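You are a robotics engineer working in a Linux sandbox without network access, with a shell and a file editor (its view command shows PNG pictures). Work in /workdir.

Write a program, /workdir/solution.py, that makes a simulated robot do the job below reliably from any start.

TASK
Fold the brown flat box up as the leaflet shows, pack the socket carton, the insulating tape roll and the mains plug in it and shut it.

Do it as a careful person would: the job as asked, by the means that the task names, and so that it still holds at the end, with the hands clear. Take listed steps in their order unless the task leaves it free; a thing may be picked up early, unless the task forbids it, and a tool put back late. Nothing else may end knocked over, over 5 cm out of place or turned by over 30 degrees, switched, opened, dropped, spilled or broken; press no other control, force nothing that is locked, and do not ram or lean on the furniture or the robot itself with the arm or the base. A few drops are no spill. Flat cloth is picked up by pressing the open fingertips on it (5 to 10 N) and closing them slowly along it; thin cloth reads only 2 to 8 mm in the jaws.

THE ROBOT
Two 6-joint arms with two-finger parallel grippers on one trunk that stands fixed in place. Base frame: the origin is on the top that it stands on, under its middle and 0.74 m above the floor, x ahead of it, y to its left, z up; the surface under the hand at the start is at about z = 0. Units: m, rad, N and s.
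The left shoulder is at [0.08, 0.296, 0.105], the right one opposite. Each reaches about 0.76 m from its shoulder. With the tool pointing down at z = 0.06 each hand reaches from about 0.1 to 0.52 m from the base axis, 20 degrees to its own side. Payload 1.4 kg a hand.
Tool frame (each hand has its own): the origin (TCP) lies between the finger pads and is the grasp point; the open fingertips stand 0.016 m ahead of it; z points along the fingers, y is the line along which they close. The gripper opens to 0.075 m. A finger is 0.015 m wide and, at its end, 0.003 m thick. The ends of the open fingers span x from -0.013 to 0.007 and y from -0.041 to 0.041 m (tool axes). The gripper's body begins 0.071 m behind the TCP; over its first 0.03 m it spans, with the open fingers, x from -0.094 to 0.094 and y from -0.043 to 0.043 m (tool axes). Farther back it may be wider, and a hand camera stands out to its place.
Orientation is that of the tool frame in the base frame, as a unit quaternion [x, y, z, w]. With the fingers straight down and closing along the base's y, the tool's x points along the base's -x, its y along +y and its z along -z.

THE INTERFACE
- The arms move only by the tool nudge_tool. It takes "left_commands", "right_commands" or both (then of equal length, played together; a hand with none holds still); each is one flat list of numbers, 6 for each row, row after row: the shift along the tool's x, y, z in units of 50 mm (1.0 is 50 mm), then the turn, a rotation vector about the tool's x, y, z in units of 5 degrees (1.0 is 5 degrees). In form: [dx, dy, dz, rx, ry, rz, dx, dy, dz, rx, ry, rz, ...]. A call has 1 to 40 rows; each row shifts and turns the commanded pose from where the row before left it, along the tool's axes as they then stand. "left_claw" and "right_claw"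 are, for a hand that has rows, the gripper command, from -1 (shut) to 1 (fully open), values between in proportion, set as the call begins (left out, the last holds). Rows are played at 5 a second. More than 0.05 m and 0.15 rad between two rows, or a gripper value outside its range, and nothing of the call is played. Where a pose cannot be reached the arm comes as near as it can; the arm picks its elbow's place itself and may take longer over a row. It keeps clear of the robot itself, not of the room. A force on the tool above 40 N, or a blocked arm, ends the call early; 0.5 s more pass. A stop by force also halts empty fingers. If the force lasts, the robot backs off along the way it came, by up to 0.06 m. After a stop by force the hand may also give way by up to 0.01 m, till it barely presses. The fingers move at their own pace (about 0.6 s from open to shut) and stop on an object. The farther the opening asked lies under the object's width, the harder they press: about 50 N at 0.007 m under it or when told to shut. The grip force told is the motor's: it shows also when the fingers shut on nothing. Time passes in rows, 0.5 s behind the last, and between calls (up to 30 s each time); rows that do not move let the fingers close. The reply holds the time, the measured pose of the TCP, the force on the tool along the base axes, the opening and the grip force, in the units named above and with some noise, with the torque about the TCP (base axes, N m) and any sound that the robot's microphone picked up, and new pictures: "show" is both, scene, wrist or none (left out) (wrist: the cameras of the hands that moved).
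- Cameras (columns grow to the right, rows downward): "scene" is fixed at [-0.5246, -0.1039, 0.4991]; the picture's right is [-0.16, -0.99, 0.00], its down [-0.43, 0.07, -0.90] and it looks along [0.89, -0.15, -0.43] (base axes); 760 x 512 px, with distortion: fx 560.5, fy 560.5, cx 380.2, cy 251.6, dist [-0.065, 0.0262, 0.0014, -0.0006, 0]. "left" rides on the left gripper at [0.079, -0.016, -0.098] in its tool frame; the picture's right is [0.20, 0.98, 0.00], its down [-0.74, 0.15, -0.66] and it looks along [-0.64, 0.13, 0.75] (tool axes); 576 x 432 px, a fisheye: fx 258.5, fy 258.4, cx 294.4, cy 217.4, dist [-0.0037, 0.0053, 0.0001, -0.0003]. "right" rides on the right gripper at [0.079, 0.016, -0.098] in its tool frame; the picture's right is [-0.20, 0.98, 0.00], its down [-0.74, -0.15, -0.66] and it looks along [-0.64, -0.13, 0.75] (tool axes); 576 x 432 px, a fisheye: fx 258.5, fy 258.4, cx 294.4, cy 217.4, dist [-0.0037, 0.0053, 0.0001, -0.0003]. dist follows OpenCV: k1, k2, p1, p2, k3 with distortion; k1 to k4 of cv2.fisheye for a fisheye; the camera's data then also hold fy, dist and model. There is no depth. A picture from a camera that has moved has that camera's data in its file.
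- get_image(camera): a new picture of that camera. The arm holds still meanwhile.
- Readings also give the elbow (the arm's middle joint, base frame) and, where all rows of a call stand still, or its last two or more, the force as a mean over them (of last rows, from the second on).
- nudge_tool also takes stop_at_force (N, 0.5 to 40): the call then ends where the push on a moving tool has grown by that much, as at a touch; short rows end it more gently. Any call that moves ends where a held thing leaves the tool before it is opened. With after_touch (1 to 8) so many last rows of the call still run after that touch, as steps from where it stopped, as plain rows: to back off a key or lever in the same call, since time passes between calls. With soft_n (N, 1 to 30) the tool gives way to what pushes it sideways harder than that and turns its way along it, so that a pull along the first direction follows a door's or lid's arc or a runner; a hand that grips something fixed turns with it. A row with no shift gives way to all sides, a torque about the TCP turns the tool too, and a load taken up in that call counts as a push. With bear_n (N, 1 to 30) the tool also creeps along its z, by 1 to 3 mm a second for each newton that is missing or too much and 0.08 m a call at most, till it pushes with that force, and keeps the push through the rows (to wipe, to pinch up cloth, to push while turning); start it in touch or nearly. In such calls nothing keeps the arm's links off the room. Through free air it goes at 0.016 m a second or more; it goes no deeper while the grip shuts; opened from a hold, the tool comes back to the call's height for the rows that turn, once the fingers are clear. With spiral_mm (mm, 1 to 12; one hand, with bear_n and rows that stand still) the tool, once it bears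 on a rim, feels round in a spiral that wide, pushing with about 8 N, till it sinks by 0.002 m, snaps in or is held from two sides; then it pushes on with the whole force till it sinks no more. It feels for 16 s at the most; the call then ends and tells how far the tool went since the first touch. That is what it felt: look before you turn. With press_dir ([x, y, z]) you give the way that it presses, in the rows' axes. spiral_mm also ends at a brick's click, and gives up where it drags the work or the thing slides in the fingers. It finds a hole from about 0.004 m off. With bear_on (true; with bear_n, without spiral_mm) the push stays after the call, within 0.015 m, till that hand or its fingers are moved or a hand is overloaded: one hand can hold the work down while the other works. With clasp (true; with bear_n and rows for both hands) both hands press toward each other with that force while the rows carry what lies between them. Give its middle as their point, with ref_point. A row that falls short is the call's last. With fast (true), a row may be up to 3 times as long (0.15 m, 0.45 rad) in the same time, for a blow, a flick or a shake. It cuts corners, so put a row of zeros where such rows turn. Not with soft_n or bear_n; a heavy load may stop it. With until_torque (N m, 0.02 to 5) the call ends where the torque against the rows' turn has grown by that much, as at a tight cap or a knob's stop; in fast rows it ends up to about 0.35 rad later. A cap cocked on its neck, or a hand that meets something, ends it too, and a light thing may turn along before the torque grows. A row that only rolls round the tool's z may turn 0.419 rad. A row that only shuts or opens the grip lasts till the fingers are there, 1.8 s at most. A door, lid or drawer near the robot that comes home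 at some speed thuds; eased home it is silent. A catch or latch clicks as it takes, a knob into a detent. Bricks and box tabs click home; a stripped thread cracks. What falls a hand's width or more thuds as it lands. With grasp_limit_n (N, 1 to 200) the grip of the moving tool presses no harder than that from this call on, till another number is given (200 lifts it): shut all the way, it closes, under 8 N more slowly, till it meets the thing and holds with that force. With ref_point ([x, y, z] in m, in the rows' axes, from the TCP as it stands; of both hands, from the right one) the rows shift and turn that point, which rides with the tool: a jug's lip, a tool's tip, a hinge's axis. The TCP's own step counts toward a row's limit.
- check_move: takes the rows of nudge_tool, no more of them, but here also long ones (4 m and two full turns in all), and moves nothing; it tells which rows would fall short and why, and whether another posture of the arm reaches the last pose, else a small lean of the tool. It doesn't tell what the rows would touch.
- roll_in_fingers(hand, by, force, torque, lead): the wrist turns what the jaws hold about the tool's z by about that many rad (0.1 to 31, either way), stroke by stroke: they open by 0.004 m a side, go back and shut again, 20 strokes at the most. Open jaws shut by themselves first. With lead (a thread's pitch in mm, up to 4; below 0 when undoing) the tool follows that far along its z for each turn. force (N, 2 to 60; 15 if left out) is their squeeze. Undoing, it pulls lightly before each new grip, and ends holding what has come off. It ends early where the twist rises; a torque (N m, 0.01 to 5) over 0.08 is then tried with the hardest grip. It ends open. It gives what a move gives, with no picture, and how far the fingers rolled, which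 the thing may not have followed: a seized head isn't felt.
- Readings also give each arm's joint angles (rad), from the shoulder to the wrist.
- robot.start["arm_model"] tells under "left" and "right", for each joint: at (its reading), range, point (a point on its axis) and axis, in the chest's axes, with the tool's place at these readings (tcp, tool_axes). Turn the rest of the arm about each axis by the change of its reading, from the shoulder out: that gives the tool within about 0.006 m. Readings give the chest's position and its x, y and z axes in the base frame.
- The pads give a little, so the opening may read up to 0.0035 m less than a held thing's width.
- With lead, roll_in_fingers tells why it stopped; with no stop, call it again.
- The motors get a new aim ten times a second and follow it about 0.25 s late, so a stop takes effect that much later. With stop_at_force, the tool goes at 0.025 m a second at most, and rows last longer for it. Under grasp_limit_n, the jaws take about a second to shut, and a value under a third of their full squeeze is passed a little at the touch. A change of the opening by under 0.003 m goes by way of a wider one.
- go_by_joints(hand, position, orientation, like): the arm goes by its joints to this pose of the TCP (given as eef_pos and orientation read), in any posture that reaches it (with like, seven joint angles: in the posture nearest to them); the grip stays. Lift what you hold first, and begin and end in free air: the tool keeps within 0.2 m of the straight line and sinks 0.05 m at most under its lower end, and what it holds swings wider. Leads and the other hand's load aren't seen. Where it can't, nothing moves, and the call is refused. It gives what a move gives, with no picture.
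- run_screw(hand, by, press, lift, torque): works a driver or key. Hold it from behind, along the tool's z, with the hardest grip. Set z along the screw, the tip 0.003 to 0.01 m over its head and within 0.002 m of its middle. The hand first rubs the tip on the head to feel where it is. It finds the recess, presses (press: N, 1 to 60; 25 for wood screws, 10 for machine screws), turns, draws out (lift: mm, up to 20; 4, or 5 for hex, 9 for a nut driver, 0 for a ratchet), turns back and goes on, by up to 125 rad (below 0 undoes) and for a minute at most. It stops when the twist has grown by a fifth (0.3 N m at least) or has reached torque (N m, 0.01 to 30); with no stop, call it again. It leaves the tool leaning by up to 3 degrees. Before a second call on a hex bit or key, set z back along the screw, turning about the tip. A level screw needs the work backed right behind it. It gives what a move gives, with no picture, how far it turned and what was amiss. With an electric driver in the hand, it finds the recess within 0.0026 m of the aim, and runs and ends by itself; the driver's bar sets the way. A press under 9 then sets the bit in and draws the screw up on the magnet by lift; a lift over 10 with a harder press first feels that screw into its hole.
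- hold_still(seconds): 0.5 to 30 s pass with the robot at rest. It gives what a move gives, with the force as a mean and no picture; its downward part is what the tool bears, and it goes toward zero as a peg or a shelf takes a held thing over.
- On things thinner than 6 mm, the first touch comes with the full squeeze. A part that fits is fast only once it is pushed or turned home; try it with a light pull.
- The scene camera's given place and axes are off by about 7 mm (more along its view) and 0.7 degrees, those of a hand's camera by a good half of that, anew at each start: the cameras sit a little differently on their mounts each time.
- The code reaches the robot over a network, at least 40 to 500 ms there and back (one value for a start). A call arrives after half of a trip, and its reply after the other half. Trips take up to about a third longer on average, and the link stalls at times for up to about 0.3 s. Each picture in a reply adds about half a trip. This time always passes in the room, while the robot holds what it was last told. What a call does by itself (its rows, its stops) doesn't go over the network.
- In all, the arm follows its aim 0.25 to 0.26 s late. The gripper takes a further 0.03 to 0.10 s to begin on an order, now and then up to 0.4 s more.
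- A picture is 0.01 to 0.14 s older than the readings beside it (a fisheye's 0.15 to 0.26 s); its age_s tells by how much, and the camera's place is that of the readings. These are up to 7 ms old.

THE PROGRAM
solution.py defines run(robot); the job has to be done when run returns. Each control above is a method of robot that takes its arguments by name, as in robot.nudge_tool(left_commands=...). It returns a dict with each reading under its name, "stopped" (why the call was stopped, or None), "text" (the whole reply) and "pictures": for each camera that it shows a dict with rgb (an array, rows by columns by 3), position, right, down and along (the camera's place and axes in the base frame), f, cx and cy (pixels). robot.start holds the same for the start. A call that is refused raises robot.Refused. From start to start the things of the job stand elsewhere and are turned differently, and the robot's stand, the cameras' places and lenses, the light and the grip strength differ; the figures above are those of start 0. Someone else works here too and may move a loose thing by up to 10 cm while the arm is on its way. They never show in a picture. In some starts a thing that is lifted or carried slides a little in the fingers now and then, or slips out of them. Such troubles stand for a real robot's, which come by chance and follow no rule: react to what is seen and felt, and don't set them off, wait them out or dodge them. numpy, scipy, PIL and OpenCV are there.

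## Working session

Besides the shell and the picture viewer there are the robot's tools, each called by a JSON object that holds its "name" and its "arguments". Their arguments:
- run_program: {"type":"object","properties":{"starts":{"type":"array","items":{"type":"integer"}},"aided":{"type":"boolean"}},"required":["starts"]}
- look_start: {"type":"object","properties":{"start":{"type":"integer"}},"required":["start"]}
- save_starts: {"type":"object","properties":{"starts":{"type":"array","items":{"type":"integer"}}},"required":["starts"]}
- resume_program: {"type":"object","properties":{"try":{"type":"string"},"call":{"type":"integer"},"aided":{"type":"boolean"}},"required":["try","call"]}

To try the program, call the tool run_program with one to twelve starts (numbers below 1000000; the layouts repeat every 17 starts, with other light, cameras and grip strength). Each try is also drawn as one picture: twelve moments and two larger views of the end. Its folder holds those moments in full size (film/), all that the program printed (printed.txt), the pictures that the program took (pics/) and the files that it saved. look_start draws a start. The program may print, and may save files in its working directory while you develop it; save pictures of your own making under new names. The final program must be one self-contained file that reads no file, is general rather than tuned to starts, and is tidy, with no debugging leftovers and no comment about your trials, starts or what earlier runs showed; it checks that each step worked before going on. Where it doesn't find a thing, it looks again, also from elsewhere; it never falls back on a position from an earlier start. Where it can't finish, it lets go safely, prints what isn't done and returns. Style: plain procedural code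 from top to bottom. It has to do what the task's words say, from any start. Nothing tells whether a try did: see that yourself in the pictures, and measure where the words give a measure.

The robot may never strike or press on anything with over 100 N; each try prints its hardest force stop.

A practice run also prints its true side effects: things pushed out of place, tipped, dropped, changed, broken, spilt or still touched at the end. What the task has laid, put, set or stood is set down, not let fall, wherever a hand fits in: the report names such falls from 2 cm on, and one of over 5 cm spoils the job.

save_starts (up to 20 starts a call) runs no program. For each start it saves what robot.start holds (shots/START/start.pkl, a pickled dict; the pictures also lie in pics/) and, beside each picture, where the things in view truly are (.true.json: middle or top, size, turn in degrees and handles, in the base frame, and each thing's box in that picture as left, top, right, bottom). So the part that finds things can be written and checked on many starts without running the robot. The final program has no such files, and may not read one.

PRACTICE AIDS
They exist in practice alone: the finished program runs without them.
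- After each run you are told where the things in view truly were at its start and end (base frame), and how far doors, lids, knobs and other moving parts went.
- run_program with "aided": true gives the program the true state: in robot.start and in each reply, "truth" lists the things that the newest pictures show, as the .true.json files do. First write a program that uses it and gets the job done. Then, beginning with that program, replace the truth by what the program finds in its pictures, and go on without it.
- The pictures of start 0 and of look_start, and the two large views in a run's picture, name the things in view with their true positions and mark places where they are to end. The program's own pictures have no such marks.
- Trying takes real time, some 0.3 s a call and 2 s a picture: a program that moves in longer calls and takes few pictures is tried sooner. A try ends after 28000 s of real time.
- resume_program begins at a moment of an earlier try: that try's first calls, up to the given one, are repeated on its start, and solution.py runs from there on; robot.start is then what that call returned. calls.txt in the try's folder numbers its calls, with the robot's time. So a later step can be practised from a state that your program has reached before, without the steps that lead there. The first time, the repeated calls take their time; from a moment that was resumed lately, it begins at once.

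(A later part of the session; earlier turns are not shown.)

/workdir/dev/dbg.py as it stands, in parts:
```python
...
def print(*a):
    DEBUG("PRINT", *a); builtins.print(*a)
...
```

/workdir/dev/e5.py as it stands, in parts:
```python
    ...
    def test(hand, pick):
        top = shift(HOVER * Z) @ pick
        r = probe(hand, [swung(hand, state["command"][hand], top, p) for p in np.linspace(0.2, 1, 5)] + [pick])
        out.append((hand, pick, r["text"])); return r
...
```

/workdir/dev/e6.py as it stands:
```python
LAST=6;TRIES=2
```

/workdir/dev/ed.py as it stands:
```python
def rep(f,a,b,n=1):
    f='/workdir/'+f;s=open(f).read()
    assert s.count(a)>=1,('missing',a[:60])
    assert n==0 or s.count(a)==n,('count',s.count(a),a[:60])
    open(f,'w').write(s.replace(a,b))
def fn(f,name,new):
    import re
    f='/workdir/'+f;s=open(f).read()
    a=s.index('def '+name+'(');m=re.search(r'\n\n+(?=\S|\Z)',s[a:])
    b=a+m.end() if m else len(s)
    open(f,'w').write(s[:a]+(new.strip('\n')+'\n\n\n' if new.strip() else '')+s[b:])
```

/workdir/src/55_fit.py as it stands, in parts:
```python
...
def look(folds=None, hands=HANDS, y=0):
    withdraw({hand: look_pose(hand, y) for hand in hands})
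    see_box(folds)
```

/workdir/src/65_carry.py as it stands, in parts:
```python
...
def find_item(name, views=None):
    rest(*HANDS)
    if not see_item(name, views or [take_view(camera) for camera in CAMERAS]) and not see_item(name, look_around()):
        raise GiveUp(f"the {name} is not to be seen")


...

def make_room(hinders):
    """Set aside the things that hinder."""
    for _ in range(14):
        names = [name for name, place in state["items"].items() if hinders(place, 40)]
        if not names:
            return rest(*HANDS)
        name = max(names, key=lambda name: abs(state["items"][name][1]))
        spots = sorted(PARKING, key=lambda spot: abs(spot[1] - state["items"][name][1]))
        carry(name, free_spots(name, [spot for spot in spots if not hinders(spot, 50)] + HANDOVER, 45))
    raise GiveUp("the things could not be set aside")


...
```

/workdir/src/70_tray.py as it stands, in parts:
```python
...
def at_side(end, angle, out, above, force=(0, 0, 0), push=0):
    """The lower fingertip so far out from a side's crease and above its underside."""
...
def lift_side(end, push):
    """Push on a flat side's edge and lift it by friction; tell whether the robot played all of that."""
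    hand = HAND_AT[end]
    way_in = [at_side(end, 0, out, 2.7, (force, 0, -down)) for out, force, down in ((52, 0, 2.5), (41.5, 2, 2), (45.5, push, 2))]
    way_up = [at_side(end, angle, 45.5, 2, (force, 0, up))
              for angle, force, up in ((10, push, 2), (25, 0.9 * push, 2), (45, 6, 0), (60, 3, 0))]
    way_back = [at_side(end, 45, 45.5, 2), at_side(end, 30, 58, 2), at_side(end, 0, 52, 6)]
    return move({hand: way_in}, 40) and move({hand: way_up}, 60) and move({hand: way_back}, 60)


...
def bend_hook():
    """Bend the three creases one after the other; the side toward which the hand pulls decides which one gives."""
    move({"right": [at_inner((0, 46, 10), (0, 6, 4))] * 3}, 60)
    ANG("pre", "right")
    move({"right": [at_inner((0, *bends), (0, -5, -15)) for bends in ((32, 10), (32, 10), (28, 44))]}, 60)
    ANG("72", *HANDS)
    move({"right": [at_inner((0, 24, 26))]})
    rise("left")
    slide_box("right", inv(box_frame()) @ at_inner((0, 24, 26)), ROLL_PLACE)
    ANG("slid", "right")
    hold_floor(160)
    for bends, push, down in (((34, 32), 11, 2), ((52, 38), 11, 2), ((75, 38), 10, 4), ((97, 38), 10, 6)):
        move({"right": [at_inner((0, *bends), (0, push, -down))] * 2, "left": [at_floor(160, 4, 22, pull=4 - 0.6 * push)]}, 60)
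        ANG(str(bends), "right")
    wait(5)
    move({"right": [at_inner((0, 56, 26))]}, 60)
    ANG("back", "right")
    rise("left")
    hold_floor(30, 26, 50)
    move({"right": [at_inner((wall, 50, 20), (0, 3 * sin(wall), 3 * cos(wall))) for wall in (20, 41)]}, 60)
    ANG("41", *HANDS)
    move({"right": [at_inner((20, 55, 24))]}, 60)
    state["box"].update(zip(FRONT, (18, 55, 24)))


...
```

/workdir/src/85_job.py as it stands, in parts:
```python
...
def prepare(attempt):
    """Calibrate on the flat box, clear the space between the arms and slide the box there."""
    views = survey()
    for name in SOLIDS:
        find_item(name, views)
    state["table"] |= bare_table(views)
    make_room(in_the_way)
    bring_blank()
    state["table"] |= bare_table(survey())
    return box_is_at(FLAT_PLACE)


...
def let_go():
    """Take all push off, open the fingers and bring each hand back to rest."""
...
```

```bash
cd /workdir && python3 - <<'E'
import sys; sys.path.insert(0,'dev')
from ed import rep, fn
rep('src/70_tray.py','''    way_in = [at_side(end, 0, out, 2.7, (force, 0, -down)) for out, force, down in ((52, 0, 2.5), (41.5, 2, 2), (45.5, push, 2))]
''','''    way_in = [at_side(end, 0, out, 2.7, (force, 0, -down))
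              for out, force, down in ((52, 0, 2.5), (41.5, 2, 2), (45.5, push, 2))]
''')
rep('src/65_carry.py','''def make_room(hinders):
    """Set aside the things that hinder."""''','''def make_room(hinders, margin):
    """Set aside the things that hinder by this test."""''')
rep('src/65_carry.py','hinders(place, 40)','hinders(place, margin)')
rep('src/85_job.py','make_room(in_the_way)','make_room(in_the_way, 40)')
fn('src/85_job.py','do_step','''def clear_again():
    """Look for the things anew and set aside what has come to lie under the hands."""
    let_go()
    with suppress(GiveUp):
        for name in SOLIDS:
            find_item(name)
        make_room(under_hands, 20)
    look()


def do_step(step, arguments):
    """Try a step until its own check passes."""
    for attempt in range(5):
        try:
            if attempt == 2 and step not in (prepare, pack, shut):
                clear_again()
            if step(*arguments, attempt):
                return True
        except (GiveUp, state["robot"].Refused) as trouble:
            print("Trouble:", trouble)
            let_go()
    return False
''')
E
echo "LAST=6;TRIES=4" > dev/e6.py; ./mk dev/e6.py runs/103_start111/m211.pkl
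```

```text
(no output)
```

{"name": "resume_program", "arguments": {"try": "103_start111", "call": 211, "aided": true}}

```text
start 111: the program ran to its end; ended at 766 s after 156 calls; force stops 0; side effects: none; picture: runs/110_start111/film.png
truly, at the start (base frame, m): brown flat box middle [0.188, 0.106, 0.002], turned 110.0 degrees; socket carton middle [0.336, -0.192, 0.013], turned -35.0 degrees; brown flat box inside top [0.187, 0.106, 0.003], turned 110.0 degrees; insulating tape roll middle [0.214, 0.384, 0.009], turned -9.0 degrees; mains plug middle [0.295, 0.343, 0.01], turned 151.0 degrees; brown flat box inner wall middle [0.315, 0.153, 0.002], turned to 0.0 degrees (shut 90.0, open 0.0); brown flat box right front ear middle [0.23, 0.243, 0.002], turned to -0.0 degrees (shut 90.0, open 0.0); brown flat box wall top middle [0.291, 0.144, 0.002], turned to -0.0 degrees (shut 90.0, open 0.0); brown flat box front wall middle [0.267, 0.135, 0.002], turned to -0.0 degrees (shut 90.0, open 0.0); brown flat box right side middle [0.148, 0.213, 0.002], turned to 0.0 degrees (shut 90.0, open 0.0); brown flat box left front ear middle [0.309, 0.029, 0.002], turned to -0.0 degrees (shut 90.0, open 0.0); brown flat box left side middle [0.228, -0.001, 0.002], turned to 0.0 degrees (shut 90.0, open 0.0); brown flat box right back ear middle [0.07, 0.184, 0.002], turned to 0.0 degrees (shut 90.0, open 0.0); brown flat box back wall middle [0.109, 0.077, 0.002], turned to -0.0 degrees (shut 90.0, open 0.0); brown flat box left back ear middle [0.149, -0.03, 0.002], turned to 0.0 degrees (shut 90.0, open 0.0); brown flat box left lid wing middle [0.068, -0.049, 0.002], turned to 0.0 degrees (shut 90.0, open 0.0)
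truly, at the end (base frame, m): brown flat box middle [0.288, -0.121, 0.002], turned 16.0 degrees; socket carton middle [0.229, -0.336, 0.013], turned 40.0 degrees; brown flat box inside top [0.287, -0.12, 0.003], turned 16.0 degrees; insulating tape roll middle [0.214, 0.384, 0.009], turned -9.0 degrees; mains plug middle [0.295, 0.343, 0.01], turned 151.0 degrees; brown flat box wall top middle [0.304, -0.178, 0.047], turned to 80.1 degrees (shut 90.0, open 0.0); brown flat box left front ear middle [0.243, -0.195, 0.025], turned to 89.6 degrees (shut 90.0, open 0.0); brown flat box front wall middle [0.305, -0.181, 0.024], turned to 89.4 degrees (shut 90.0, open 0.0); brown flat box inner wall middle [0.303, -0.174, 0.026], turned to 98.9 degrees (shut 90.0, open 0.0); brown flat box left side middle [0.199, -0.147, 0.024], turned to 88.7 degrees (shut 90.0, open 0.0); brown flat box right side middle [0.376, -0.096, 0.024], turned to 88.7 degrees (shut 90.0, open 0.0); brown flat box lid flap middle [0.222, 0.107, 0.002], turned to 0.1 degrees (shut 90.0, open 0.0); brown flat box left back ear middle [0.208, -0.084, 0.025], turned to 90.8 degrees (shut 90.0, open 0.0); brown flat box right lid wing middle [0.341, 0.067, 0.002], turned to 0.3 degrees (shut 90.0, open 0.0); brown flat box right back ear middle [0.336, -0.048, 0.025], turned to 92.4 degrees (shut 90.0, open 0.0); brown flat box back wall middle [0.264, -0.041, 0.002], turned to 0.0 degrees (shut 90.0, open 0.0)
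truly, parts that move: brown flat box inner wall turns from 90 (shut) to 0 (open) degrees: 0 at the start, -0.5 to 110.9 on the way, 98.9 at the end; brown flat box right front ear turns from 90 (shut) to 0 (open) degrees: -0 at the start, -10.4 to 141.8 on the way, 89.6 at the end; brown flat box wall top turns from 90 (shut) to 0 (open) degrees: -0 at the start, -0 to 97.6 on the way, 80.1 at the end; brown flat box front wall turns from 90 (shut) to 0 (open) degrees: -0 at the start, -0.1 to 91.2 on the way, 89.4 at the end; brown flat box right side turns from 90 (shut) to 0 (open) degrees: 0 at the start, 0 to 139.4 on the way, 88.7 at the end; brown flat box left front ear turns from 90 (shut) to 0 (open) degrees: -0 at the start, -10.4 to 142.1 on the way, 89.6 at the end; brown flat box left side turns from 90 (shut) to 0 (open) degrees: 0 at the start, 0 to 139.4 on the way, 88.7 at the end; brown flat box right back ear turns from 90 (shut) to 0 (open) degrees: 0 at the start, -10.4 to 156.3 on the way, 92.4 at the end
The box is folded, packed and shut.
```

```bash
cd /workdir && ./sm 110; ./sec 110_start111 'crease_front.[12]|lock' 150 | grep -v "^   [~!]"
```

```text
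110_start111: crease_front(1,) 226 crease_front(2,) 297  | The box is folded, packed and shut.  end 367 t 766.1
MARK crease_front(1,) 226 t 503.2
230 push l[-26 -77 -5.2] F[-3 6 25] o0.0 r[-9 -126 36.7] F[3 -4 -3] o34.1 |   
231 under r[-8 -126 26.6] F[-3 3 2] o34.1 |   
235 creased l[-26 -77 -5.2] F[-3 8 26] o0.0 r[-17 -157 46.3] F[6 -2 -0] o23.7 |   
241 fit [282.2 -40.7   0.1] err [-1.1 -2.4  0.4] fw=0(0) wt=-1(0) iw=2(-0)
  item 255 socket carton [ 328.  -323.5   42. ] 0.59 err [ 0.9  2.3 11.3]
  unseen tape roll 0.25
  item 273 tape roll [211.  385.5  -8. ] 0.65 err [-1.   2.8  0.3]
  item 277 mains plug [299.5 342.  152. ] 0.85 err [ 6.  -0.8  0.3]
  item 281 socket carton [ 326.  -326.5   32. ] 0.45 err [-1.1 -0.7  1.3]
carry socket carton right [ 326.  -326.5    4. ] [ 0.  0. -1.] 34 off [-1.6  3.   2.2]
  held 32.9 sag 3.7542150582398506
287 put r[-48 -298 4.7] F[-0 1 2] o32.9 |   
  item 291 socket carton [ 233.5 -337.5   40. ] 0.47 err [-2.7 -0.5 -0.7]
297 fit [282.4 -40.9   0.1] err [-1.  -2.6  0.4] 
MARK crease_front(2,) 297 t 619.6
301 push l[-25 -76 -5.4] F[-4 8 25] o0.0 r[-10 -146 19.9] F[-0 -18 4] o34.3 |  off [1. 3. 1.] 
302 lift r[-11 -118 64.8] F[3 -5 -1] o33.9 | wt=8 iw=5 off [-2.  7.  3.] 
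305 push l[-25 -75 -5.3] F[-4 7 24] o0.0 r[-11 -126 32.4] F[1 -4 -1] o33.9 | wt=18 iw=12 off [-1.  7.  3.] 
306 under r[-8 -125 25.2] F[3 -4 -1] o34.0 | wt=12 iw=9 off [-1.  7.  3.] 
308 pinch r[-4 -126 19.1] F[1 -3 1] o1.9 | wt=22 iw=20 off [-1.  7.  3.] 
309 pre r[-5 -119 25.3] F[-1 -7 -4] o1.9 | wt=34 off [-1.  7.  3.] 
310 72 l[-25 -75 -5.6] F[-2 7 25] o0.0 r[-4 -120 22.4] F[-4 -2 14] o2.2 | wt=24 iw=47 off [-1.  7.  3.] 
314 slid r[-6 -126 23.8] F[-1 2 1] o2.0 | wt=20 iw=28 off [-1.  5.  1.] 
   F 315 30 [('left', [-4.4, 9.4, 27.9])] ['bend_hook', 'hold_floor', 'move']
316 (34, 32) r[-6 -116 26.9] F[-2 -13 6] o2.2 | wt=27 iw=38 off [-1.  5.  1.] 
317 (52, 38) r[-5 -105 30.4] F[-3 -11 3] o2.2 | wt=43 iw=46 off [0. 5. 2.] 
318 (75, 38) r[-6 -93 29.2] F[1 -7 4] o2.2 | wt=66 off [0. 5. 2.] 
319 (97, 38) r[-7 -83 24.4] F[-0 -8 5] o2.2 | wt=94 iw=41 off [0. 5. 2.] 
321 back r[-5 -112 31.5] F[6 2 2] o2.2 | wt=56 iw=26 off [0. 4. 1.] 
324 41 l[-25 36 -5.1] F[-2 10 26] o0.0 r[-6 -88 56.0] F[-5 -5 -4] o2.0 | fw=33 iw=21 off [1. 3. 1.] 
327 creased l[-25 35 -5.1] F[-1 10 25] o0.0 r[-14 -93 83.6] F[-1 -1 -2] o24.2 | fw=13 iw=24 off [1. 3. 1.] 
333 fit [ 290.2 -124.1   16.9] err [-1.2 -2.8  0.2] fw=14(13) wt=51(55) iw=30(24)
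MARK lock_front(0,) 333 t 701.6
336 90 34 90 r[3 -38 59.5] F[2 -8 -2] o68.0 | Lf=95 Rf=92 fw=88 wt=52  
339 close r[4 -47 51.9] F[-2 -1 2] o37.6 | Lf=98 Rf=97 fw=91  
340 8 r[1 -42 27.9] F[1 -4 7] o37.6 | Ls=88 Rs=88 Lf=94 Rf=94 wt=76 iw=41  
341 0 r[-1 -46 16.0] F[-1 -1 4] o30.5 | Ls=90 Rs=90 Lf=90 Rf=90 wt=96 iw=48  
342 down r[-2 -46 7.9] F[1 -2 6] o30.3 | iw=53  
343 down r[-4 -47 1.5] F[0 -1 8] o30.1 |   
344 roll g15 <88.6 90.1 71.2 tab -39.9 3.6> r[-3 -51 2.1] F[2 -0 1] o23.1 | fw=89 wt=90 iw=71  
345 roll g0 <89.4 70.4 104.8 tab -51.1 3.3> r[-4 -56 2.5] F[-7 -2 -0] o18.3 | Ls=88 Rs=88 wt=70 iw=105  
346 roll g55 <90.0 69.3 110.9 tab -55.1 3.2> r[-2 -58 3.7] F[2 1 0] o8.1 | iw=111 off [ 2.  3. -0.] tilt 1
349 soft g55 <90.0 70.1 110.0 tab -55.0 3.1> r[-0 -57 21.7] F[1 -0 0] o8.3 |  off [ 3.  3. -0.] 
352 milk g20 <89.7 80.4 100.1 tab -55.0 1.9> r[-3 -60 16.8] F[2 1 24] o9.2 | wt=80 iw=100  
366 fit [ 291.8 -123.4   16.9] err [-0.7 -2.1  0.1] 
PRINT The box is folded, packed and shut.
MARK end 367 t 766.1
```

```bash
cd /workdir && sed -i 's/at_inner((0, 46, 10), (0, 6, 4))\] \* 3/at_inner((0, 45, 10), (0, 10, 5))] * 3/' src/70_tray.py && ./mk dev/e3.py
```

```text
(no output)
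```

{"name": "run_program", "arguments": {"starts": [114,115,116,117,118,119,120,121], "aided": true}}

```text
start 114: the program ran to its end; ended at 1137 s after 520 calls; force stops 0; side effects: none; picture: runs/111_start114/film.png
truly, at the start (base frame, m): brown flat box middle [0.181, -0.052, 0.002], turned 85.0 degrees; socket carton middle [0.279, -0.362, 0.013], turned 116.0 degrees; brown flat box inside top [0.179, -0.052, 0.003], turned 85.0 degrees; insulating tape roll middle [0.275, 0.14, 0.009], turned -44.0 degrees; mains plug middle [0.126, 0.223, 0.01], turned 163.0 degrees; brown flat box left front ear middle [0.257, -0.174, 0.002], turned to -0.0 degrees (shut 90.0, open 0.0); brown flat box inner wall middle [0.316, -0.065, 0.002], turned to 0.0 degrees (shut 90.0, open 0.0); brown flat box wall top middle [0.291, -0.062, 0.002], turned to -0.0 degrees (shut 90.0, open 0.0); brown flat box left side middle [0.17, -0.166, 0.002], turned to 0.0 degrees (shut 90.0, open 0.0); brown flat box right front ear middle [0.278, 0.053, 0.002], turned to -0.0 degrees (shut 90.0, open 0.0); brown flat box front wall middle [0.265, -0.06, 0.002], turned to -0.0 degrees (shut 90.0, open 0.0); brown flat box right side middle [0.192, 0.062, 0.002], turned to 0.0 degrees (shut 90.0, open 0.0); brown flat box left back ear middle [0.087, -0.158, 0.002], turned to 0.0 degrees (shut 90.0, open 0.0); brown flat box right back ear middle [0.108, 0.069, 0.002], turned to 0.0 degrees (shut 90.0, open 0.0); brown flat box back wall middle [0.097, -0.044, 0.002], turned to -0.0 degrees (shut 90.0, open 0.0); brown flat box left lid wing middle [0.006, -0.14, 0.002], turned to 0.0 degrees (shut 90.0, open 0.0)
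truly, at the end (base frame, m): brown flat box middle [0.298, -0.115, 0.002], turned 19.0 degrees; brown flat box inside top [0.298, -0.113, 0.003], turned 19.0 degrees; brown flat box wall top middle [0.317, -0.17, 0.047], turned to 81.8 degrees (shut 90.0, open 0.0); brown flat box front wall middle [0.318, -0.173, 0.024], turned to 89.4 degrees (shut 90.0, open 0.0); brown flat box inner wall middle [0.316, -0.167, 0.025], turned to 97.2 degrees (shut 90.0, open 0.0); brown flat box lid flap middle [0.314, -0.162, 0.027], turned to 86.1 degrees (shut 90.0, open 0.0); brown flat box lid middle [0.296, -0.108, 0.046], turned to 93.5 degrees (shut 90.0, open 0.0); brown flat box left lid wing middle [0.214, -0.138, 0.029], turned to 87.7 degrees (shut 90.0, open 0.0); brown flat box left side middle [0.211, -0.144, 0.024], turned to 89.8 degrees (shut 90.0, open 0.0); brown flat box right side middle [0.385, -0.086, 0.024], turned to 89.8 degrees (shut 90.0, open 0.0); brown flat box back wall middle [0.278, -0.055, 0.024], turned to 87.2 degrees (shut 90.0, open 0.0)
truly, parts that move: brown flat box left front ear turns from 90 (shut) to 0 (open) degrees: -0 at the start, -11.6 to 143.7 on the way, 89.6 at the end; brown flat box inner wall turns from 90 (shut) to 0 (open) degrees: 0 at the start, -0.3 to 110.8 on the way, 97.2 at the end; brown flat box wall top turns from 90 (shut) to 0 (open) degrees: -0 at the start, -0 to 102.1 on the way, 81.8 at the end; brown flat box left side turns from 90 (shut) to 0 (open) degrees: 0 at the start, 0 to 140 on the way, 89.8 at the end; brown flat box right front ear turns from 90 (shut) to 0 (open) degrees: -0 at the start, -11.7 to 139.7 on the way, 89.6 at the end; brown flat box front wall turns from 90 (shut) to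 0 (open) degrees: -0 at the start, -0.1 to 91.5 on the way, 89.4 at the end; brown flat box right side turns from 90 (shut) to 0 (open) degrees: 0 at the start, 0 to 140.1 on the way, 89.8 at the end; brown flat box left back ear turns from 90 (shut) to 0 (open) degrees: 0 at the start, -11.6 to 156.8 on the way, 89.4 at the end
The box is folded, packed and shut.

start 115: the program ran to its end; ended at 1192 s after 474 calls; force stops 0; side effects: none; picture: runs/111_start115/film.png
truly, at the start (base frame, m): brown flat box middle [0.319, -0.14, 0.002], turned 98.0 degrees; socket carton middle [0.152, -0.427, 0.013], turned -103.0 degrees; brown flat box inside top [0.318, -0.14, 0.003], turned 98.0 degrees; insulating tape roll middle [0.301, 0.176, 0.009], turned 9.0 degrees; mains plug middle [0.132, 0.037, 0.01], turned 124.0 degrees; brown flat box left front ear middle [0.422, -0.24, 0.002], turned to -0.0 degrees (shut 90.0, open 0.0); brown flat box left side middle [0.336, -0.253, 0.002], turned to 0.0 degrees (shut 90.0, open 0.0); brown flat box left back ear middle [0.253, -0.265, 0.002], turned to 0.0 degrees (shut 90.0, open 0.0); brown flat box front wall middle [0.403, -0.128, 0.002], turned to -0.0 degrees (shut 90.0, open 0.0); brown flat box wall top middle [0.428, -0.124, 0.002], turned to -0.0 degrees (shut 90.0, open 0.0); brown flat box inner wall middle [0.454, -0.12, 0.002], turned to -0.0 degrees (shut 90.0, open 0.0); brown flat box back wall middle [0.236, -0.152, 0.002], turned to -0.0 degrees (shut 90.0, open 0.0); brown flat box left lid wing middle [0.17, -0.266, 0.002], turned to 0.0 degrees (shut 90.0, open 0.0); brown flat box lid middle [0.158, -0.163, 0.002], turned to -0.0 degrees (shut 90.0, open 0.0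); brown flat box right front ear middle [0.389, -0.015, 0.002], turned to -0.0 degrees (shut 90.0, open 0.0); brown flat box right side middle [0.303, -0.027, 0.002], turned to 0.0 degrees (shut 90.0, open 0.0)
truly, at the end (base frame, m): brown flat box middle [0.303, -0.11, 0.002], turned 20.0 degrees; brown flat box wall top middle [0.324, -0.165, 0.047], turned to 86.2 degrees (shut 90.0, open 0.0); brown flat box front wall middle [0.325, -0.169, 0.024], turned to 89.4 degrees (shut 90.0, open 0.0); brown flat box inner wall middle [0.322, -0.162, 0.025], turned to 92.8 degrees (shut 90.0, open 0.0); brown flat box lid flap middle [0.321, -0.158, 0.028], turned to 86.5 degrees (shut 90.0, open 0.0); brown flat box left lid wing middle [0.22, -0.136, 0.03], turned to 87.6 degrees (shut 90.0, open 0.0); brown flat box left side middle [0.217, -0.142, 0.024], turned to 89.8 degrees (shut 90.0, open 0.0); brown flat box lid middle [0.301, -0.104, 0.046], turned to 93.1 degrees (shut 90.0, open 0.0); brown flat box right lid wing middle [0.384, -0.076, 0.03], turned to 87.6 degrees (shut 90.0, open 0.0); brown flat box right side middle [0.389, -0.079, 0.024], turned to 89.8 degrees (shut 90.0, open 0.0); brown flat box back wall middle [0.282, -0.052, 0.024], turned to 87.2 degrees (shut 90.0, open 0.0)
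truly, parts that move: brown flat box left front ear turns from 90 (shut) to 0 (open) degrees: -0 at the start, -10.4 to 143.3 on the way, 89.6 at the end; brown flat box left side turns from 90 (shut) to 0 (open) degrees: 0 at the start, 0 to 139.4 on the way, 89.8 at the end; brown flat box left back ear turns from 90 (shut) to 0 (open) degrees: 0 at the start, -10.4 to 156.1 on the way, 89.4 at the end; brown flat box front wall turns from 90 (shut) to 0 (open) degrees: -0 at the start, -0.1 to 90.6 on the way, 89.4 at the end; brown flat box wall top turns from 90 (shut) to 0 (open) degrees: -0 at the start, -0 to 106.1 on the way, 86.2 at the end; brown flat box inner wall turns from 90 (shut) to 0 (open) degrees: -0 at the start, -0.2 to 109.2 on the way, 92.8 at the end; brown flat box back wall turns from 90 (shut) to 0 (open) degrees: -0 at the start, -0.4 to 90.7 on the way, 87.2 at the end; brown flat box left lid wing turns from 90 (shut) to 0 (open) degrees: 0 at the start, 0 to 154.8 on the way, 87.6 at the end
The box is folded, packed and shut.

start 116: the program ran to its end; ended at 1062 s after 495 calls; force stops 0; side effects: none; picture: runs/111_start116/film.png
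truly, at the start (base frame, m): brown flat box middle [0.207, -0.06, 0.002], turned 110.0 degrees; socket carton middle [0.289, -0.295, 0.013], turned -96.0 degrees; brown flat box inside top [0.206, -0.06, 0.003], turned 110.0 degrees; insulating tape roll middle [0.224, 0.177, 0.009], turned -60.0 degrees; mains plug middle [0.088, 0.125, 0.01], turned -6.0 degrees; brown flat box left front ear middle [0.328, -0.137, 0.002], turned to -0.0 degrees (shut 90.0, open 0.0); brown flat box left side middle [0.246, -0.167, 0.002], turned to 0.0 degrees (shut 90.0, open 0.0); brown flat box left back ear middle [0.167, -0.195, 0.002], turned to 0.0 degrees (shut 90.0, open 0.0); brown flat box right front ear middle [0.25, 0.077, 0.002], turned to -0.0 degrees (shut 90.0, open 0.0); brown flat box wall top middle [0.311, -0.022, 0.002], turned to -0.0 degrees (shut 90.0, open 0.0); brown flat box front wall middle [0.286, -0.031, 0.002], turned to -0.0 degrees (shut 90.0, open 0.0); brown flat box inner wall middle [0.335, -0.014, 0.002], turned to 0.0 degrees (shut 90.0, open 0.0); brown flat box left lid wing middle [0.086, -0.213, 0.002], turned to 0.0 degrees (shut 90.0, open 0.0); brown flat box right side middle [0.168, 0.048, 0.002], turned to 0.0 degrees (shut 90.0, open 0.0); brown flat box back wall middle [0.128, -0.088, 0.002], turned to -0.0 degrees (shut 90.0, open 0.0); brown flat box lid middle [0.054, -0.115, 0.002], turned to -0.0 degrees (shut 90.0, open 0.0)
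truly, at the end (base frame, m): brown flat box middle [0.315, -0.107, 0.002], turned 22.0 degrees; brown flat box inside top [0.314, -0.105, 0.003], turned 22.0 degrees; brown flat box wall top middle [0.337, -0.161, 0.047], turned to 82.7 degrees (shut 90.0, open 0.0); brown flat box front wall middle [0.338, -0.164, 0.024], turned to 89.4 degrees (shut 90.0, open 0.0); brown flat box inner wall middle [0.335, -0.157, 0.025], turned to 96.3 degrees (shut 90.0, open 0.0); brown flat box lid flap middle [0.333, -0.153, 0.026], turned to 85.7 degrees (shut 90.0, open 0.0); brown flat box left side middle [0.23, -0.141, 0.024], turned to 89.8 degrees (shut 90.0, open 0.0); brown flat box left lid wing middle [0.232, -0.135, 0.029], turned to 87.6 degrees (shut 90.0, open 0.0); brown flat box lid middle [0.312, -0.1, 0.045], turned to 93.9 degrees (shut 90.0, open 0.0); brown flat box right lid wing middle [0.394, -0.069, 0.029], turned to 87.6 degrees (shut 90.0, open 0.0); brown flat box right side middle [0.399, -0.072, 0.024], turned to 89.8 degrees (shut 90.0, open 0.0); brown flat box back wall middle [0.291, -0.048, 0.024], turned to 87.2 degrees (shut 90.0, open 0.0)
truly, parts that move: brown flat box left front ear turns from 90 (shut) to 0 (open) degrees: -0 at the start, -8.1 to 144.1 on the way, 89.6 at the end; brown flat box left side turns from 90 (shut) to 0 (open) degrees: 0 at the start, 0 to 138.3 on the way, 89.8 at the end; brown flat box left back ear turns from 90 (shut) to 0 (open) degrees: 0 at the start, -8.1 to 155.5 on the way, 89.4 at the end; brown flat box right front ear turns from 90 (shut) to 0 (open) degrees: -0 at the start, -8.2 to 141.2 on the way, 89.6 at the end; brown flat box wall top turns from 90 (shut) to 0 (open) degrees: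 -0 at the start, -0 to 108.3 on the way, 82.7 at the end; brown flat box front wall turns from 90 (shut) to 0 (open) degrees: -0 at the start, -0.1 to 91.4 on the way, 89.4 at the end; brown flat box inner wall turns from 90 (shut) to 0 (open) degrees: 0 at the start, -0.1 to 109.5 on the way, 96.3 at the end; brown flat box left lid wing turns from 90 (shut) to 0 (open) degrees: 0 at the start, 0 to 154.5 on the way, 87.6 at the end
The box is folded, packed and shut.

start 117: the program ran to its end; ended at 1112 s after 496 calls; force stops 0; side effects: none; picture: runs/111_start117/film.png
truly, at the start (base frame, m): brown flat box middle [0.337, -0.258, 0.002], turned 77.0 degrees; socket carton middle [0.132, -0.431, 0.013], turned 152.0 degrees; brown flat box inside top [0.335, -0.258, 0.003], turned 77.0 degrees; insulating tape roll middle [0.397, -0.028, 0.009], turned 105.0 degrees; mains plug middle [0.136, 0.079, 0.01], turned -38.0 degrees; brown flat box front wall middle [0.419, -0.278, 0.002], turned to -0.0 degrees (shut 90.0, open 0.0); brown flat box wall top middle [0.444, -0.284, 0.002], turned to -0.0 degrees (shut 90.0, open 0.0); brown flat box inner wall middle [0.469, -0.29, 0.002], turned to -0.0 degrees (shut 90.0, open 0.0); brown flat box left front ear middle [0.395, -0.389, 0.002], turned to -0.0 degrees (shut 90.0, open 0.0); brown flat box left side middle [0.31, -0.369, 0.002], turned to 0.0 degrees (shut 90.0, open 0.0); brown flat box right front ear middle [0.448, -0.167, 0.002], turned to -0.0 degrees (shut 90.0, open 0.0); brown flat box right side middle [0.363, -0.147, 0.002], turned to 0.0 degrees (shut 90.0, open 0.0); brown flat box back wall middle [0.255, -0.239, 0.002], turned to -0.0 degrees (shut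 90.0, open 0.0); brown flat box left back ear middle [0.229, -0.35, 0.002], turned to 0.0 degrees (shut 90.0, open 0.0); brown flat box right back ear middle [0.282, -0.128, 0.002], turned to 0.0 degrees (shut 90.0, open 0.0); brown flat box lid middle [0.178, -0.22, 0.002], turned to -0.0 degrees (shut 90.0, open 0.0)
truly, at the end (base frame, m): brown flat box middle [0.299, -0.113, 0.002], turned 22.0 degrees; brown flat box inside top [0.299, -0.112, 0.003], turned 22.0 degrees; brown flat box wall top middle [0.321, -0.167, 0.047], turned to 82.4 degrees (shut 90.0, open 0.0); brown flat box front wall middle [0.322, -0.17, 0.024], turned to 89.4 degrees (shut 90.0, open 0.0); brown flat box inner wall middle [0.32, -0.164, 0.025], turned to 96.6 degrees (shut 90.0, open 0.0); brown flat box lid flap middle [0.318, -0.16, 0.028], turned to 86.8 degrees (shut 90.0, open 0.0); brown flat box lid middle [0.297, -0.107, 0.047], turned to 92.7 degrees (shut 90.0, open 0.0); brown flat box left lid wing middle [0.216, -0.142, 0.03], turned to 87.7 degrees (shut 90.0, open 0.0); brown flat box left side middle [0.214, -0.147, 0.024], turned to 89.9 degrees (shut 90.0, open 0.0); brown flat box right lid wing middle [0.379, -0.076, 0.03], turned to 87.7 degrees (shut 90.0, open 0.0); brown flat box right side middle [0.384, -0.079, 0.024], turned to 89.9 degrees (shut 90.0, open 0.0); brown flat box back wall middle [0.276, -0.055, 0.024], turned to 87.3 degrees (shut 90.0, open 0.0); leaflet middle [-0.143, -0.336, 0.133], turned 85.0 degrees
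truly, parts that move: brown flat box front wall turns from 90 (shut) to 0 (open) degrees: -0 at the start, -0.1 to 91.1 on the way, 89.4 at the end; brown flat box wall top turns from 90 (shut) to 0 (open) degrees: -0 at the start, -0 to 110.5 on the way, 82.4 at the end; brown flat box inner wall turns from 90 (shut) to 0 (open) degrees: -0 at the start, -0.1 to 109.2 on the way, 96.6 at the end; brown flat box left front ear turns from 90 (shut) to 0 (open) degrees: -0 at the start, -8.6 to 142.6 on the way, 89.6 at the end; brown flat box left side turns from 90 (shut) to 0 (open) degrees: 0 at the start, 0 to 138.6 on the way, 89.9 at the end; brown flat box right front ear turns from 90 (shut) to 0 (open) degrees: -0 at the start, -11.2 to 145.7 on the way, 89.6 at the end; brown flat box right side turns from 90 (shut) to 0 (open) degrees: 0 at the start, 0 to 139.8 on the way, 89.9 at the end; brown flat box back wall turns from 90 (shut) to 0 (open) degrees: -0 at the start, -0.3 to 90.8 on the way, 87.3 at the end
The box is folded, packed and shut.

start 118: the program ran to its end; ended at 1156 s after 482 calls; force stops 0; side effects: none; picture: runs/111_start118/film.png
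truly, at the start (base frame, m): brown flat box middle [0.221, 0.243, 0.002], turned 66.0 degrees; socket carton middle [0.254, 0.011, 0.013], turned -166.0 degrees; brown flat box inside top [0.219, 0.244, 0.003], turned 66.0 degrees; insulating tape roll middle [0.204, 0.557, 0.009], turned 116.0 degrees; mains plug middle [0.046, 0.576, 0.01], turned 100.0 degrees; brown flat box right front ear middle [0.346, 0.313, 0.002], turned to -0.0 degrees (shut 90.0, open 0.0); brown flat box inner wall middle [0.345, 0.189, 0.002], turned to -0.0 degrees (shut 90.0, open 0.0); brown flat box wall top middle [0.322, 0.199, 0.002], turned to -0.0 degrees (shut 90.0, open 0.0); brown flat box front wall middle [0.298, 0.209, 0.002], turned to -0.0 degrees (shut 90.0, open 0.0); brown flat box right side middle [0.266, 0.348, 0.002], turned to 0.0 degrees (shut 90.0, open 0.0); brown flat box right back ear middle [0.189, 0.381, 0.002], turned to 0.0 degrees (shut 90.0, open 0.0); brown flat box left front ear middle [0.255, 0.104, 0.002], turned to -0.0 degrees (shut 90.0, open 0.0); brown flat box back wall middle [0.143, 0.277, 0.002], turned to -0.0 degrees (shut 90.0, open 0.0); brown flat box left side middle [0.175, 0.138, 0.002], turned to 0.0 degrees (shut 90.0, open 0.0); brown flat box left back ear middle [0.099, 0.172, 0.002], turned to 0.0 degrees (shut 90.0, open 0.0); brown flat box lid middle [0.071, 0.308, 0.002], turned to -0.0 degrees (shut 90.0, open 0.0)
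truly, at the end (base frame, m): brown flat box middle [0.308, -0.112, 0.002], turned 21.0 degrees; brown flat box inside top [0.307, -0.11, 0.003], turned 21.0 degrees; brown flat box wall top middle [0.329, -0.166, 0.047], turned to 84.9 degrees (shut 90.0, open 0.0); brown flat box front wall middle [0.33, -0.169, 0.024], turned to 89.4 degrees (shut 90.0, open 0.0); brown flat box inner wall middle [0.327, -0.163, 0.025], turned to 94.1 degrees (shut 90.0, open 0.0); brown flat box lid flap middle [0.326, -0.159, 0.027], turned to 86.4 degrees (shut 90.0, open 0.0); brown flat box left lid wing middle [0.224, -0.14, 0.029], turned to 87.7 degrees (shut 90.0, open 0.0); brown flat box left side middle [0.222, -0.145, 0.024], turned to 89.9 degrees (shut 90.0, open 0.0); brown flat box lid middle [0.305, -0.105, 0.046], turned to 93.2 degrees (shut 90.0, open 0.0); brown flat box right lid wing middle [0.388, -0.076, 0.029], turned to 87.7 degrees (shut 90.0, open 0.0); brown flat box right side middle [0.393, -0.078, 0.024], turned to 89.9 degrees (shut 90.0, open 0.0); brown flat box back wall middle [0.285, -0.054, 0.024], turned to 87.4 degrees (shut 90.0, open 0.0)
truly, parts that move: brown flat box right front ear turns from 90 (shut) to 0 (open) degrees: -0 at the start, -9.7 to 142.3 on the way, 89.6 at the end; brown flat box inner wall turns from 90 (shut) to 0 (open) degrees: -0 at the start, -0.2 to 108.6 on the way, 94.1 at the end; brown flat box wall top turns from 90 (shut) to 0 (open) degrees: -0 at the start, -0 to 105.1 on the way, 84.9 at the end; brown flat box front wall turns from 90 (shut) to 0 (open) degrees: -0 at the start, -0.1 to 91.3 on the way, 89.4 at the end; brown flat box right side turns from 90 (shut) to 0 (open) degrees: 0 at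 the start, 0 to 139.1 on the way, 89.9 at the end; brown flat box right back ear turns from 90 (shut) to 0 (open) degrees: 0 at the start, -9.7 to 156.1 on the way, 92.9 at the end; brown flat box left front ear turns from 90 (shut) to 0 (open) degrees: -0 at the start, -8.8 to 146.9 on the way, 89.6 at the end; brown flat box back wall turns from 90 (shut) to 0 (open) degrees: -0 at the start, -0.3 to 90.8 on the way, 87.4 at the end
The box is folded, packed and shut.

start 119: the program ran to its end; ended at 2567 s after 1310 calls; force stops 25, the hardest at 40 N; side effects: none; picture: runs/111_start119/film.png
truly, at the start (base frame, m): brown flat box middle [0.294, -0.321, 0.002], turned -137.0 degrees; socket carton middle [0.055, -0.102, 0.013], turned 111.0 degrees; brown flat box inside top [0.295, -0.322, 0.003], turned -137.0 degrees; insulating tape roll middle [0.526, -0.588, 0.009], turned 90.0 degrees; mains plug middle [0.586, -0.346, 0.01], turned 153.0 degrees; brown flat box left back ear middle [0.435, -0.304, 0.002], turned to 0.0 degrees (shut 90.0, open 0.0); brown flat box left side middle [0.378, -0.243, 0.002], turned to 0.0 degrees (shut 90.0, open 0.0); brown flat box back wall middle [0.352, -0.382, 0.002], turned to -0.0 degrees (shut 90.0, open 0.0); brown flat box left lid wing middle [0.483, -0.372, 0.002], turned to 0.0 degrees (shut 90.0, open 0.0); brown flat box left front ear middle [0.319, -0.18, 0.002], turned to -0.0 degrees (shut 90.0, open 0.0); brown flat box lid middle [0.405, -0.44, 0.002], turned to -0.0 degrees (shut 90.0, open 0.0); brown flat box front wall middle [0.237, -0.259, 0.002], turned to -0.0 degrees (shut 90.0, open 0.0); brown flat box wall top middle [0.219, -0.24, 0.002], turned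 to -0.0 degrees (shut 90.0, open 0.0); brown flat box lid flap middle [0.456, -0.495, 0.002], turned to 0.0 degrees (shut 90.0, open 0.0); brown flat box right back ear middle [0.268, -0.46, 0.002], turned to 0.0 degrees (shut 90.0, open 0.0); brown flat box inner wall middle [0.202, -0.221, 0.002], turned to 0.0 degrees (shut 90.0, open 0.0)
truly, at the end (base frame, m): brown flat box middle [0.253, 0.369, 0.002], turned 160.0 degrees; socket carton middle [0.215, 0.413, 0.016], turned -21.0 degrees; brown flat box inside top [0.252, 0.368, 0.003], turned 160.0 degrees; insulating tape roll middle [0.236, 0.299, 0.014], turned -135.0 degrees; brown flat box left back ear middle [0.294, 0.287, 0.023], turned to 77.5 degrees (shut 90.0, open 0.0); brown flat box left lid wing middle [0.28, 0.185, 0.028], turned to 85.6 degrees (shut 90.0, open 0.0); brown flat box left side middle [0.339, 0.338, 0.024], turned to 91.2 degrees (shut 90.0, open 0.0); brown flat box back wall middle [0.224, 0.29, 0.004], turned to 6.0 degrees (shut 90.0, open 0.0); brown flat box lid middle [0.197, 0.216, 0.011], turned to -0.8 degrees (shut 90.0, open 0.0); brown flat box wall top middle [0.273, 0.424, 0.047], turned to 90.6 degrees (shut 90.0, open 0.0); brown flat box right back ear middle [0.171, 0.338, 0.024], turned to 90.8 degrees (shut 90.0, open 0.0); brown flat box lid flap middle [0.177, 0.16, 0.034], turned to 71.4 degrees (shut 90.0, open 0.0); brown flat box inner wall middle [0.272, 0.421, 0.024], turned to 88.5 degrees (shut 90.0, open 0.0); brown flat box front wall middle [0.274, 0.428, 0.024], turned to 89.4 degrees (shut 90.0, open 0.0); brown flat box right side middle [0.167, 0.401, 0.024], turned to 89.2 degrees (shut 90.0, open 0.0); leaflet middle [0.65, -0.113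, 0.133], turned -50.0 degrees
truly, parts that move: brown flat box left back ear turns from 90 (shut) to 0 (open) degrees: 0 at the start, -10.1 to 157.1 on the way, 77.5 at the end; brown flat box left side turns from 90 (shut) to 0 (open) degrees: 0 at the start, 0 to 139.3 on the way, 91.2 at the end; brown flat box back wall turns from 90 (shut) to 0 (open) degrees: -0 at the start, -3 to 85.5 on the way, 6 at the end; brown flat box left lid wing turns from 90 (shut) to 0 (open) degrees: 0 at the start, -0.3 to 154.4 on the way, 85.6 at the end; brown flat box left front ear turns from 90 (shut) to 0 (open) degrees: -0 at the start, -10.1 to 144.6 on the way, 89.6 at the end; brown flat box lid turns from 90 (shut) to 0 (open) degrees: -0 at the start, -1.3 to 10.6 on the way, -0.8 at the end; brown flat box front wall turns from 90 (shut) to 0 (open) degrees: -0 at the start, -0.1 to 91.3 on the way, 89.4 at the end; brown flat box wall top turns from 90 (shut) to 0 (open) degrees: -0 at the start, -0 to 108.1 on the way, 90.6 at the end
Trouble: the box could not be taken by its front wall
Trouble: the box could not be taken by its front wall
Trouble: the box could not be taken by its front wall
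Not done: packing the three things; shutting the box

start 120: the program ran to its end; ended at 1049 s after 473 calls; force stops 0; side effects: none; picture: runs/111_start120/film.png
truly, at the start (base frame, m): brown flat box middle [0.314, -0.151, 0.002], turned 103.0 degrees; socket carton middle [0.248, -0.394, 0.013], turned 76.0 degrees; brown flat box inside top [0.313, -0.151, 0.003], turned 103.0 degrees; insulating tape roll middle [0.269, 0.059, 0.009], turned -28.0 degrees; mains plug middle [0.172, 0.09, 0.01], turned -50.0 degrees; brown flat box left front ear middle [0.425, -0.242, 0.002], turned to -0.0 degrees (shut 90.0, open 0.0); brown flat box left side middle [0.341, -0.262, 0.002], turned to 0.0 degrees (shut 90.0, open 0.0); brown flat box left back ear middle [0.259, -0.281, 0.002], turned to 0.0 degrees (shut 90.0, open 0.0); brown flat box front wall middle [0.396, -0.131, 0.002], turned to -0.0 degrees (shut 90.0, open 0.0); brown flat box wall top middle [0.421, -0.125, 0.002], turned to -0.0 degrees (shut 90.0, open 0.0); brown flat box inner wall middle [0.446, -0.12, 0.002], turned to -0.0 degrees (shut 90.0, open 0.0); brown flat box back wall middle [0.232, -0.17, 0.002], turned to -0.0 degrees (shut 90.0, open 0.0); brown flat box left lid wing middle [0.177, -0.29, 0.002], turned to 0.0 degrees (shut 90.0, open 0.0); brown flat box lid middle [0.155, -0.189, 0.002], turned to -0.0 degrees (shut 90.0, open 0.0); brown flat box right front ear middle [0.372, -0.02, 0.002], turned to -0.0 degrees (shut 90.0, open 0.0); brown flat box right side middle [0.288, -0.04, 0.002], turned to 0.0 degrees (shut 90.0, open 0.0)
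truly, at the end (base frame, m): brown flat box middle [0.3, -0.111, 0.002], turned 21.0 degrees; brown flat box inside top [0.3, -0.109, 0.003], turned 21.0 degrees; brown flat box wall top middle [0.322, -0.166, 0.047], turned to 82.8 degrees (shut 90.0, open 0.0); brown flat box front wall middle [0.323, -0.169, 0.024], turned to 89.4 degrees (shut 90.0, open 0.0); brown flat box inner wall middle [0.32, -0.162, 0.025], turned to 96.2 degrees (shut 90.0, open 0.0); brown flat box lid flap middle [0.318, -0.158, 0.026], turned to 85.8 degrees (shut 90.0, open 0.0); brown flat box left side middle [0.215, -0.144, 0.024], turned to 89.8 degrees (shut 90.0, open 0.0); brown flat box left lid wing middle [0.217, -0.139, 0.029], turned to 87.6 degrees (shut 90.0, open 0.0); brown flat box lid middle [0.298, -0.104, 0.045], turned to 93.8 degrees (shut 90.0, open 0.0); brown flat box right lid wing middle [0.38, -0.075, 0.029], turned to 87.6 degrees (shut 90.0, open 0.0); brown flat box right side middle [0.385, -0.078, 0.024], turned to 89.8 degrees (shut 90.0, open 0.0); brown flat box back wall middle [0.277, -0.053, 0.024], turned to 87.2 degrees (shut 90.0, open 0.0); leaflet middle [-0.165, -0.287, 0.133], turned 96.0 degrees
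truly, parts that move: brown flat box left front ear turns from 90 (shut) to 0 (open) degrees: -0 at the start, -13.4 to 141 on the way, 89.6 at the end; brown flat box left side turns from 90 (shut) to 0 (open) degrees: 0 at the start, 0 to 140.9 on the way, 89.8 at the end; brown flat box left back ear turns from 90 (shut) to 0 (open) degrees: 0 at the start, -13.4 to 155.9 on the way, 89.4 at the end; brown flat box front wall turns from 90 (shut) to 0 (open) degrees: -0 at the start, -0.1 to 90.6 on the way, 89.4 at the end; brown flat box wall top turns from 90 (shut) to 0 (open) degrees: -0 at the start, -0 to 106.2 on the way, 82.8 at the end; brown flat box inner wall turns from 90 (shut) to 0 (open) degrees: -0 at the start, -0.4 to 98.9 on the way, 96.2 at the end; brown flat box back wall turns from 90 (shut) to 0 (open) degrees: -0 at the start, -0.3 to 90.7 on the way, 87.2 at the end; brown flat box left lid wing turns from 90 (shut) to 0 (open) degrees: 0 at the start, 0 to 154.8 on the way, 87.6 at the end
The box is folded, packed and shut.

start 121: the program ran to its end; ended at 1145 s after 493 calls; force stops 0; side effects: none; picture: runs/111_start121/film.png
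truly, at the start (base frame, m): brown flat box middle [0.275, -0.038, 0.002], turned 93.0 degrees; socket carton middle [0.197, -0.431, 0.013], turned -90.0 degrees; brown flat box inside top [0.273, -0.038, 0.003], turned 93.0 degrees; insulating tape roll middle [0.09, 0.14, 0.009], turned -172.0 degrees; mains plug middle [0.232, 0.222, 0.01], turned 81.0 degrees; brown flat box left front ear middle [0.367, -0.147, 0.002], turned to -0.0 degrees (shut 90.0, open 0.0); brown flat box left side middle [0.28, -0.152, 0.002], turned to 0.0 degrees (shut 90.0, open 0.0); brown flat box right front ear middle [0.356, 0.081, 0.002], turned to -0.0 degrees (shut 90.0, open 0.0); brown flat box left back ear middle [0.197, -0.155, 0.002], turned to 0.0 degrees (shut 90.0, open 0.0); brown flat box right side middle [0.269, 0.076, 0.002], turned to 0.0 degrees (shut 90.0, open 0.0); brown flat box wall top middle [0.385, -0.032, 0.002], turned to -0.0 degrees (shut 90.0, open 0.0); brown flat box inner wall middle [0.41, -0.031, 0.002], turned to -0.0 degrees (shut 90.0, open 0.0); brown flat box front wall middle [0.359, -0.033, 0.002], turned to -0.0 degrees (shut 90.0, open 0.0); brown flat box right back ear middle [0.186, 0.072, 0.002], turned to 0.0 degrees (shut 90.0, open 0.0); brown flat box left lid wing middle [0.114, -0.149, 0.002], turned to 0.0 degrees (shut 90.0, open 0.0); brown flat box back wall middle [0.191, -0.042, 0.002], turned to -0.0 degrees (shut 90.0, open 0.0)
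truly, at the end (base frame, m): brown flat box middle [0.307, -0.111, 0.002], turned 21.0 degrees; brown flat box inside top [0.306, -0.11, 0.003], turned 21.0 degrees; brown flat box wall top middle [0.328, -0.166, 0.047], turned to 82.8 degrees (shut 90.0, open 0.0); brown flat box front wall middle [0.329, -0.169, 0.024], turned to 89.4 degrees (shut 90.0, open 0.0); brown flat box inner wall middle [0.327, -0.162, 0.025], turned to 96.3 degrees (shut 90.0, open 0.0); brown flat box lid flap middle [0.325, -0.158, 0.028], turned to 86.6 degrees (shut 90.0, open 0.0); brown flat box left lid wing middle [0.223, -0.139, 0.03], turned to 87.7 degrees (shut 90.0, open 0.0); brown flat box lid middle [0.304, -0.105, 0.046], turned to 92.9 degrees (shut 90.0, open 0.0); brown flat box left side middle [0.221, -0.144, 0.024], turned to 89.9 degrees (shut 90.0, open 0.0); brown flat box right side middle [0.392, -0.078, 0.024], turned to 89.9 degrees (shut 90.0, open 0.0); brown flat box back wall middle [0.284, -0.053, 0.024], turned to 87.2 degrees (shut 90.0, open 0.0)
truly, parts that move: brown flat box left front ear turns from 90 (shut) to 0 (open) degrees: -0 at the start, -11.6 to 139.7 on the way, 89.6 at the end; brown flat box left side turns from 90 (shut) to 0 (open) degrees: 0 at the start, 0 to 140 on the way, 89.9 at the end; brown flat box right front ear turns from 90 (shut) to 0 (open) degrees: -0 at the start, -9.4 to 143.3 on the way, 89.6 at the end; brown flat box left back ear turns from 90 (shut) to 0 (open) degrees: 0 at the start, -11.6 to 156.4 on the way, 89.4 at the end; brown flat box right side turns from 90 (shut) to 0 (open) degrees: 0 at the start, 0 to 138.9 on the way, 89.9 at the end; brown flat box wall top turns from 90 (shut) to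 0 (open) degrees: -0 at the start, -0 to 106.2 on the way, 82.8 at the end; brown flat box inner wall turns from 90 (shut) to 0 (open) degrees: -0 at the start, -0.2 to 109.5 on the way, 96.3 at the end; brown flat box front wall turns from 90 (shut) to 0 (open) degrees: -0 at the start, -0.1 to 90.6 on the way, 89.4 at the end
The box is folded, packed and shut.
```

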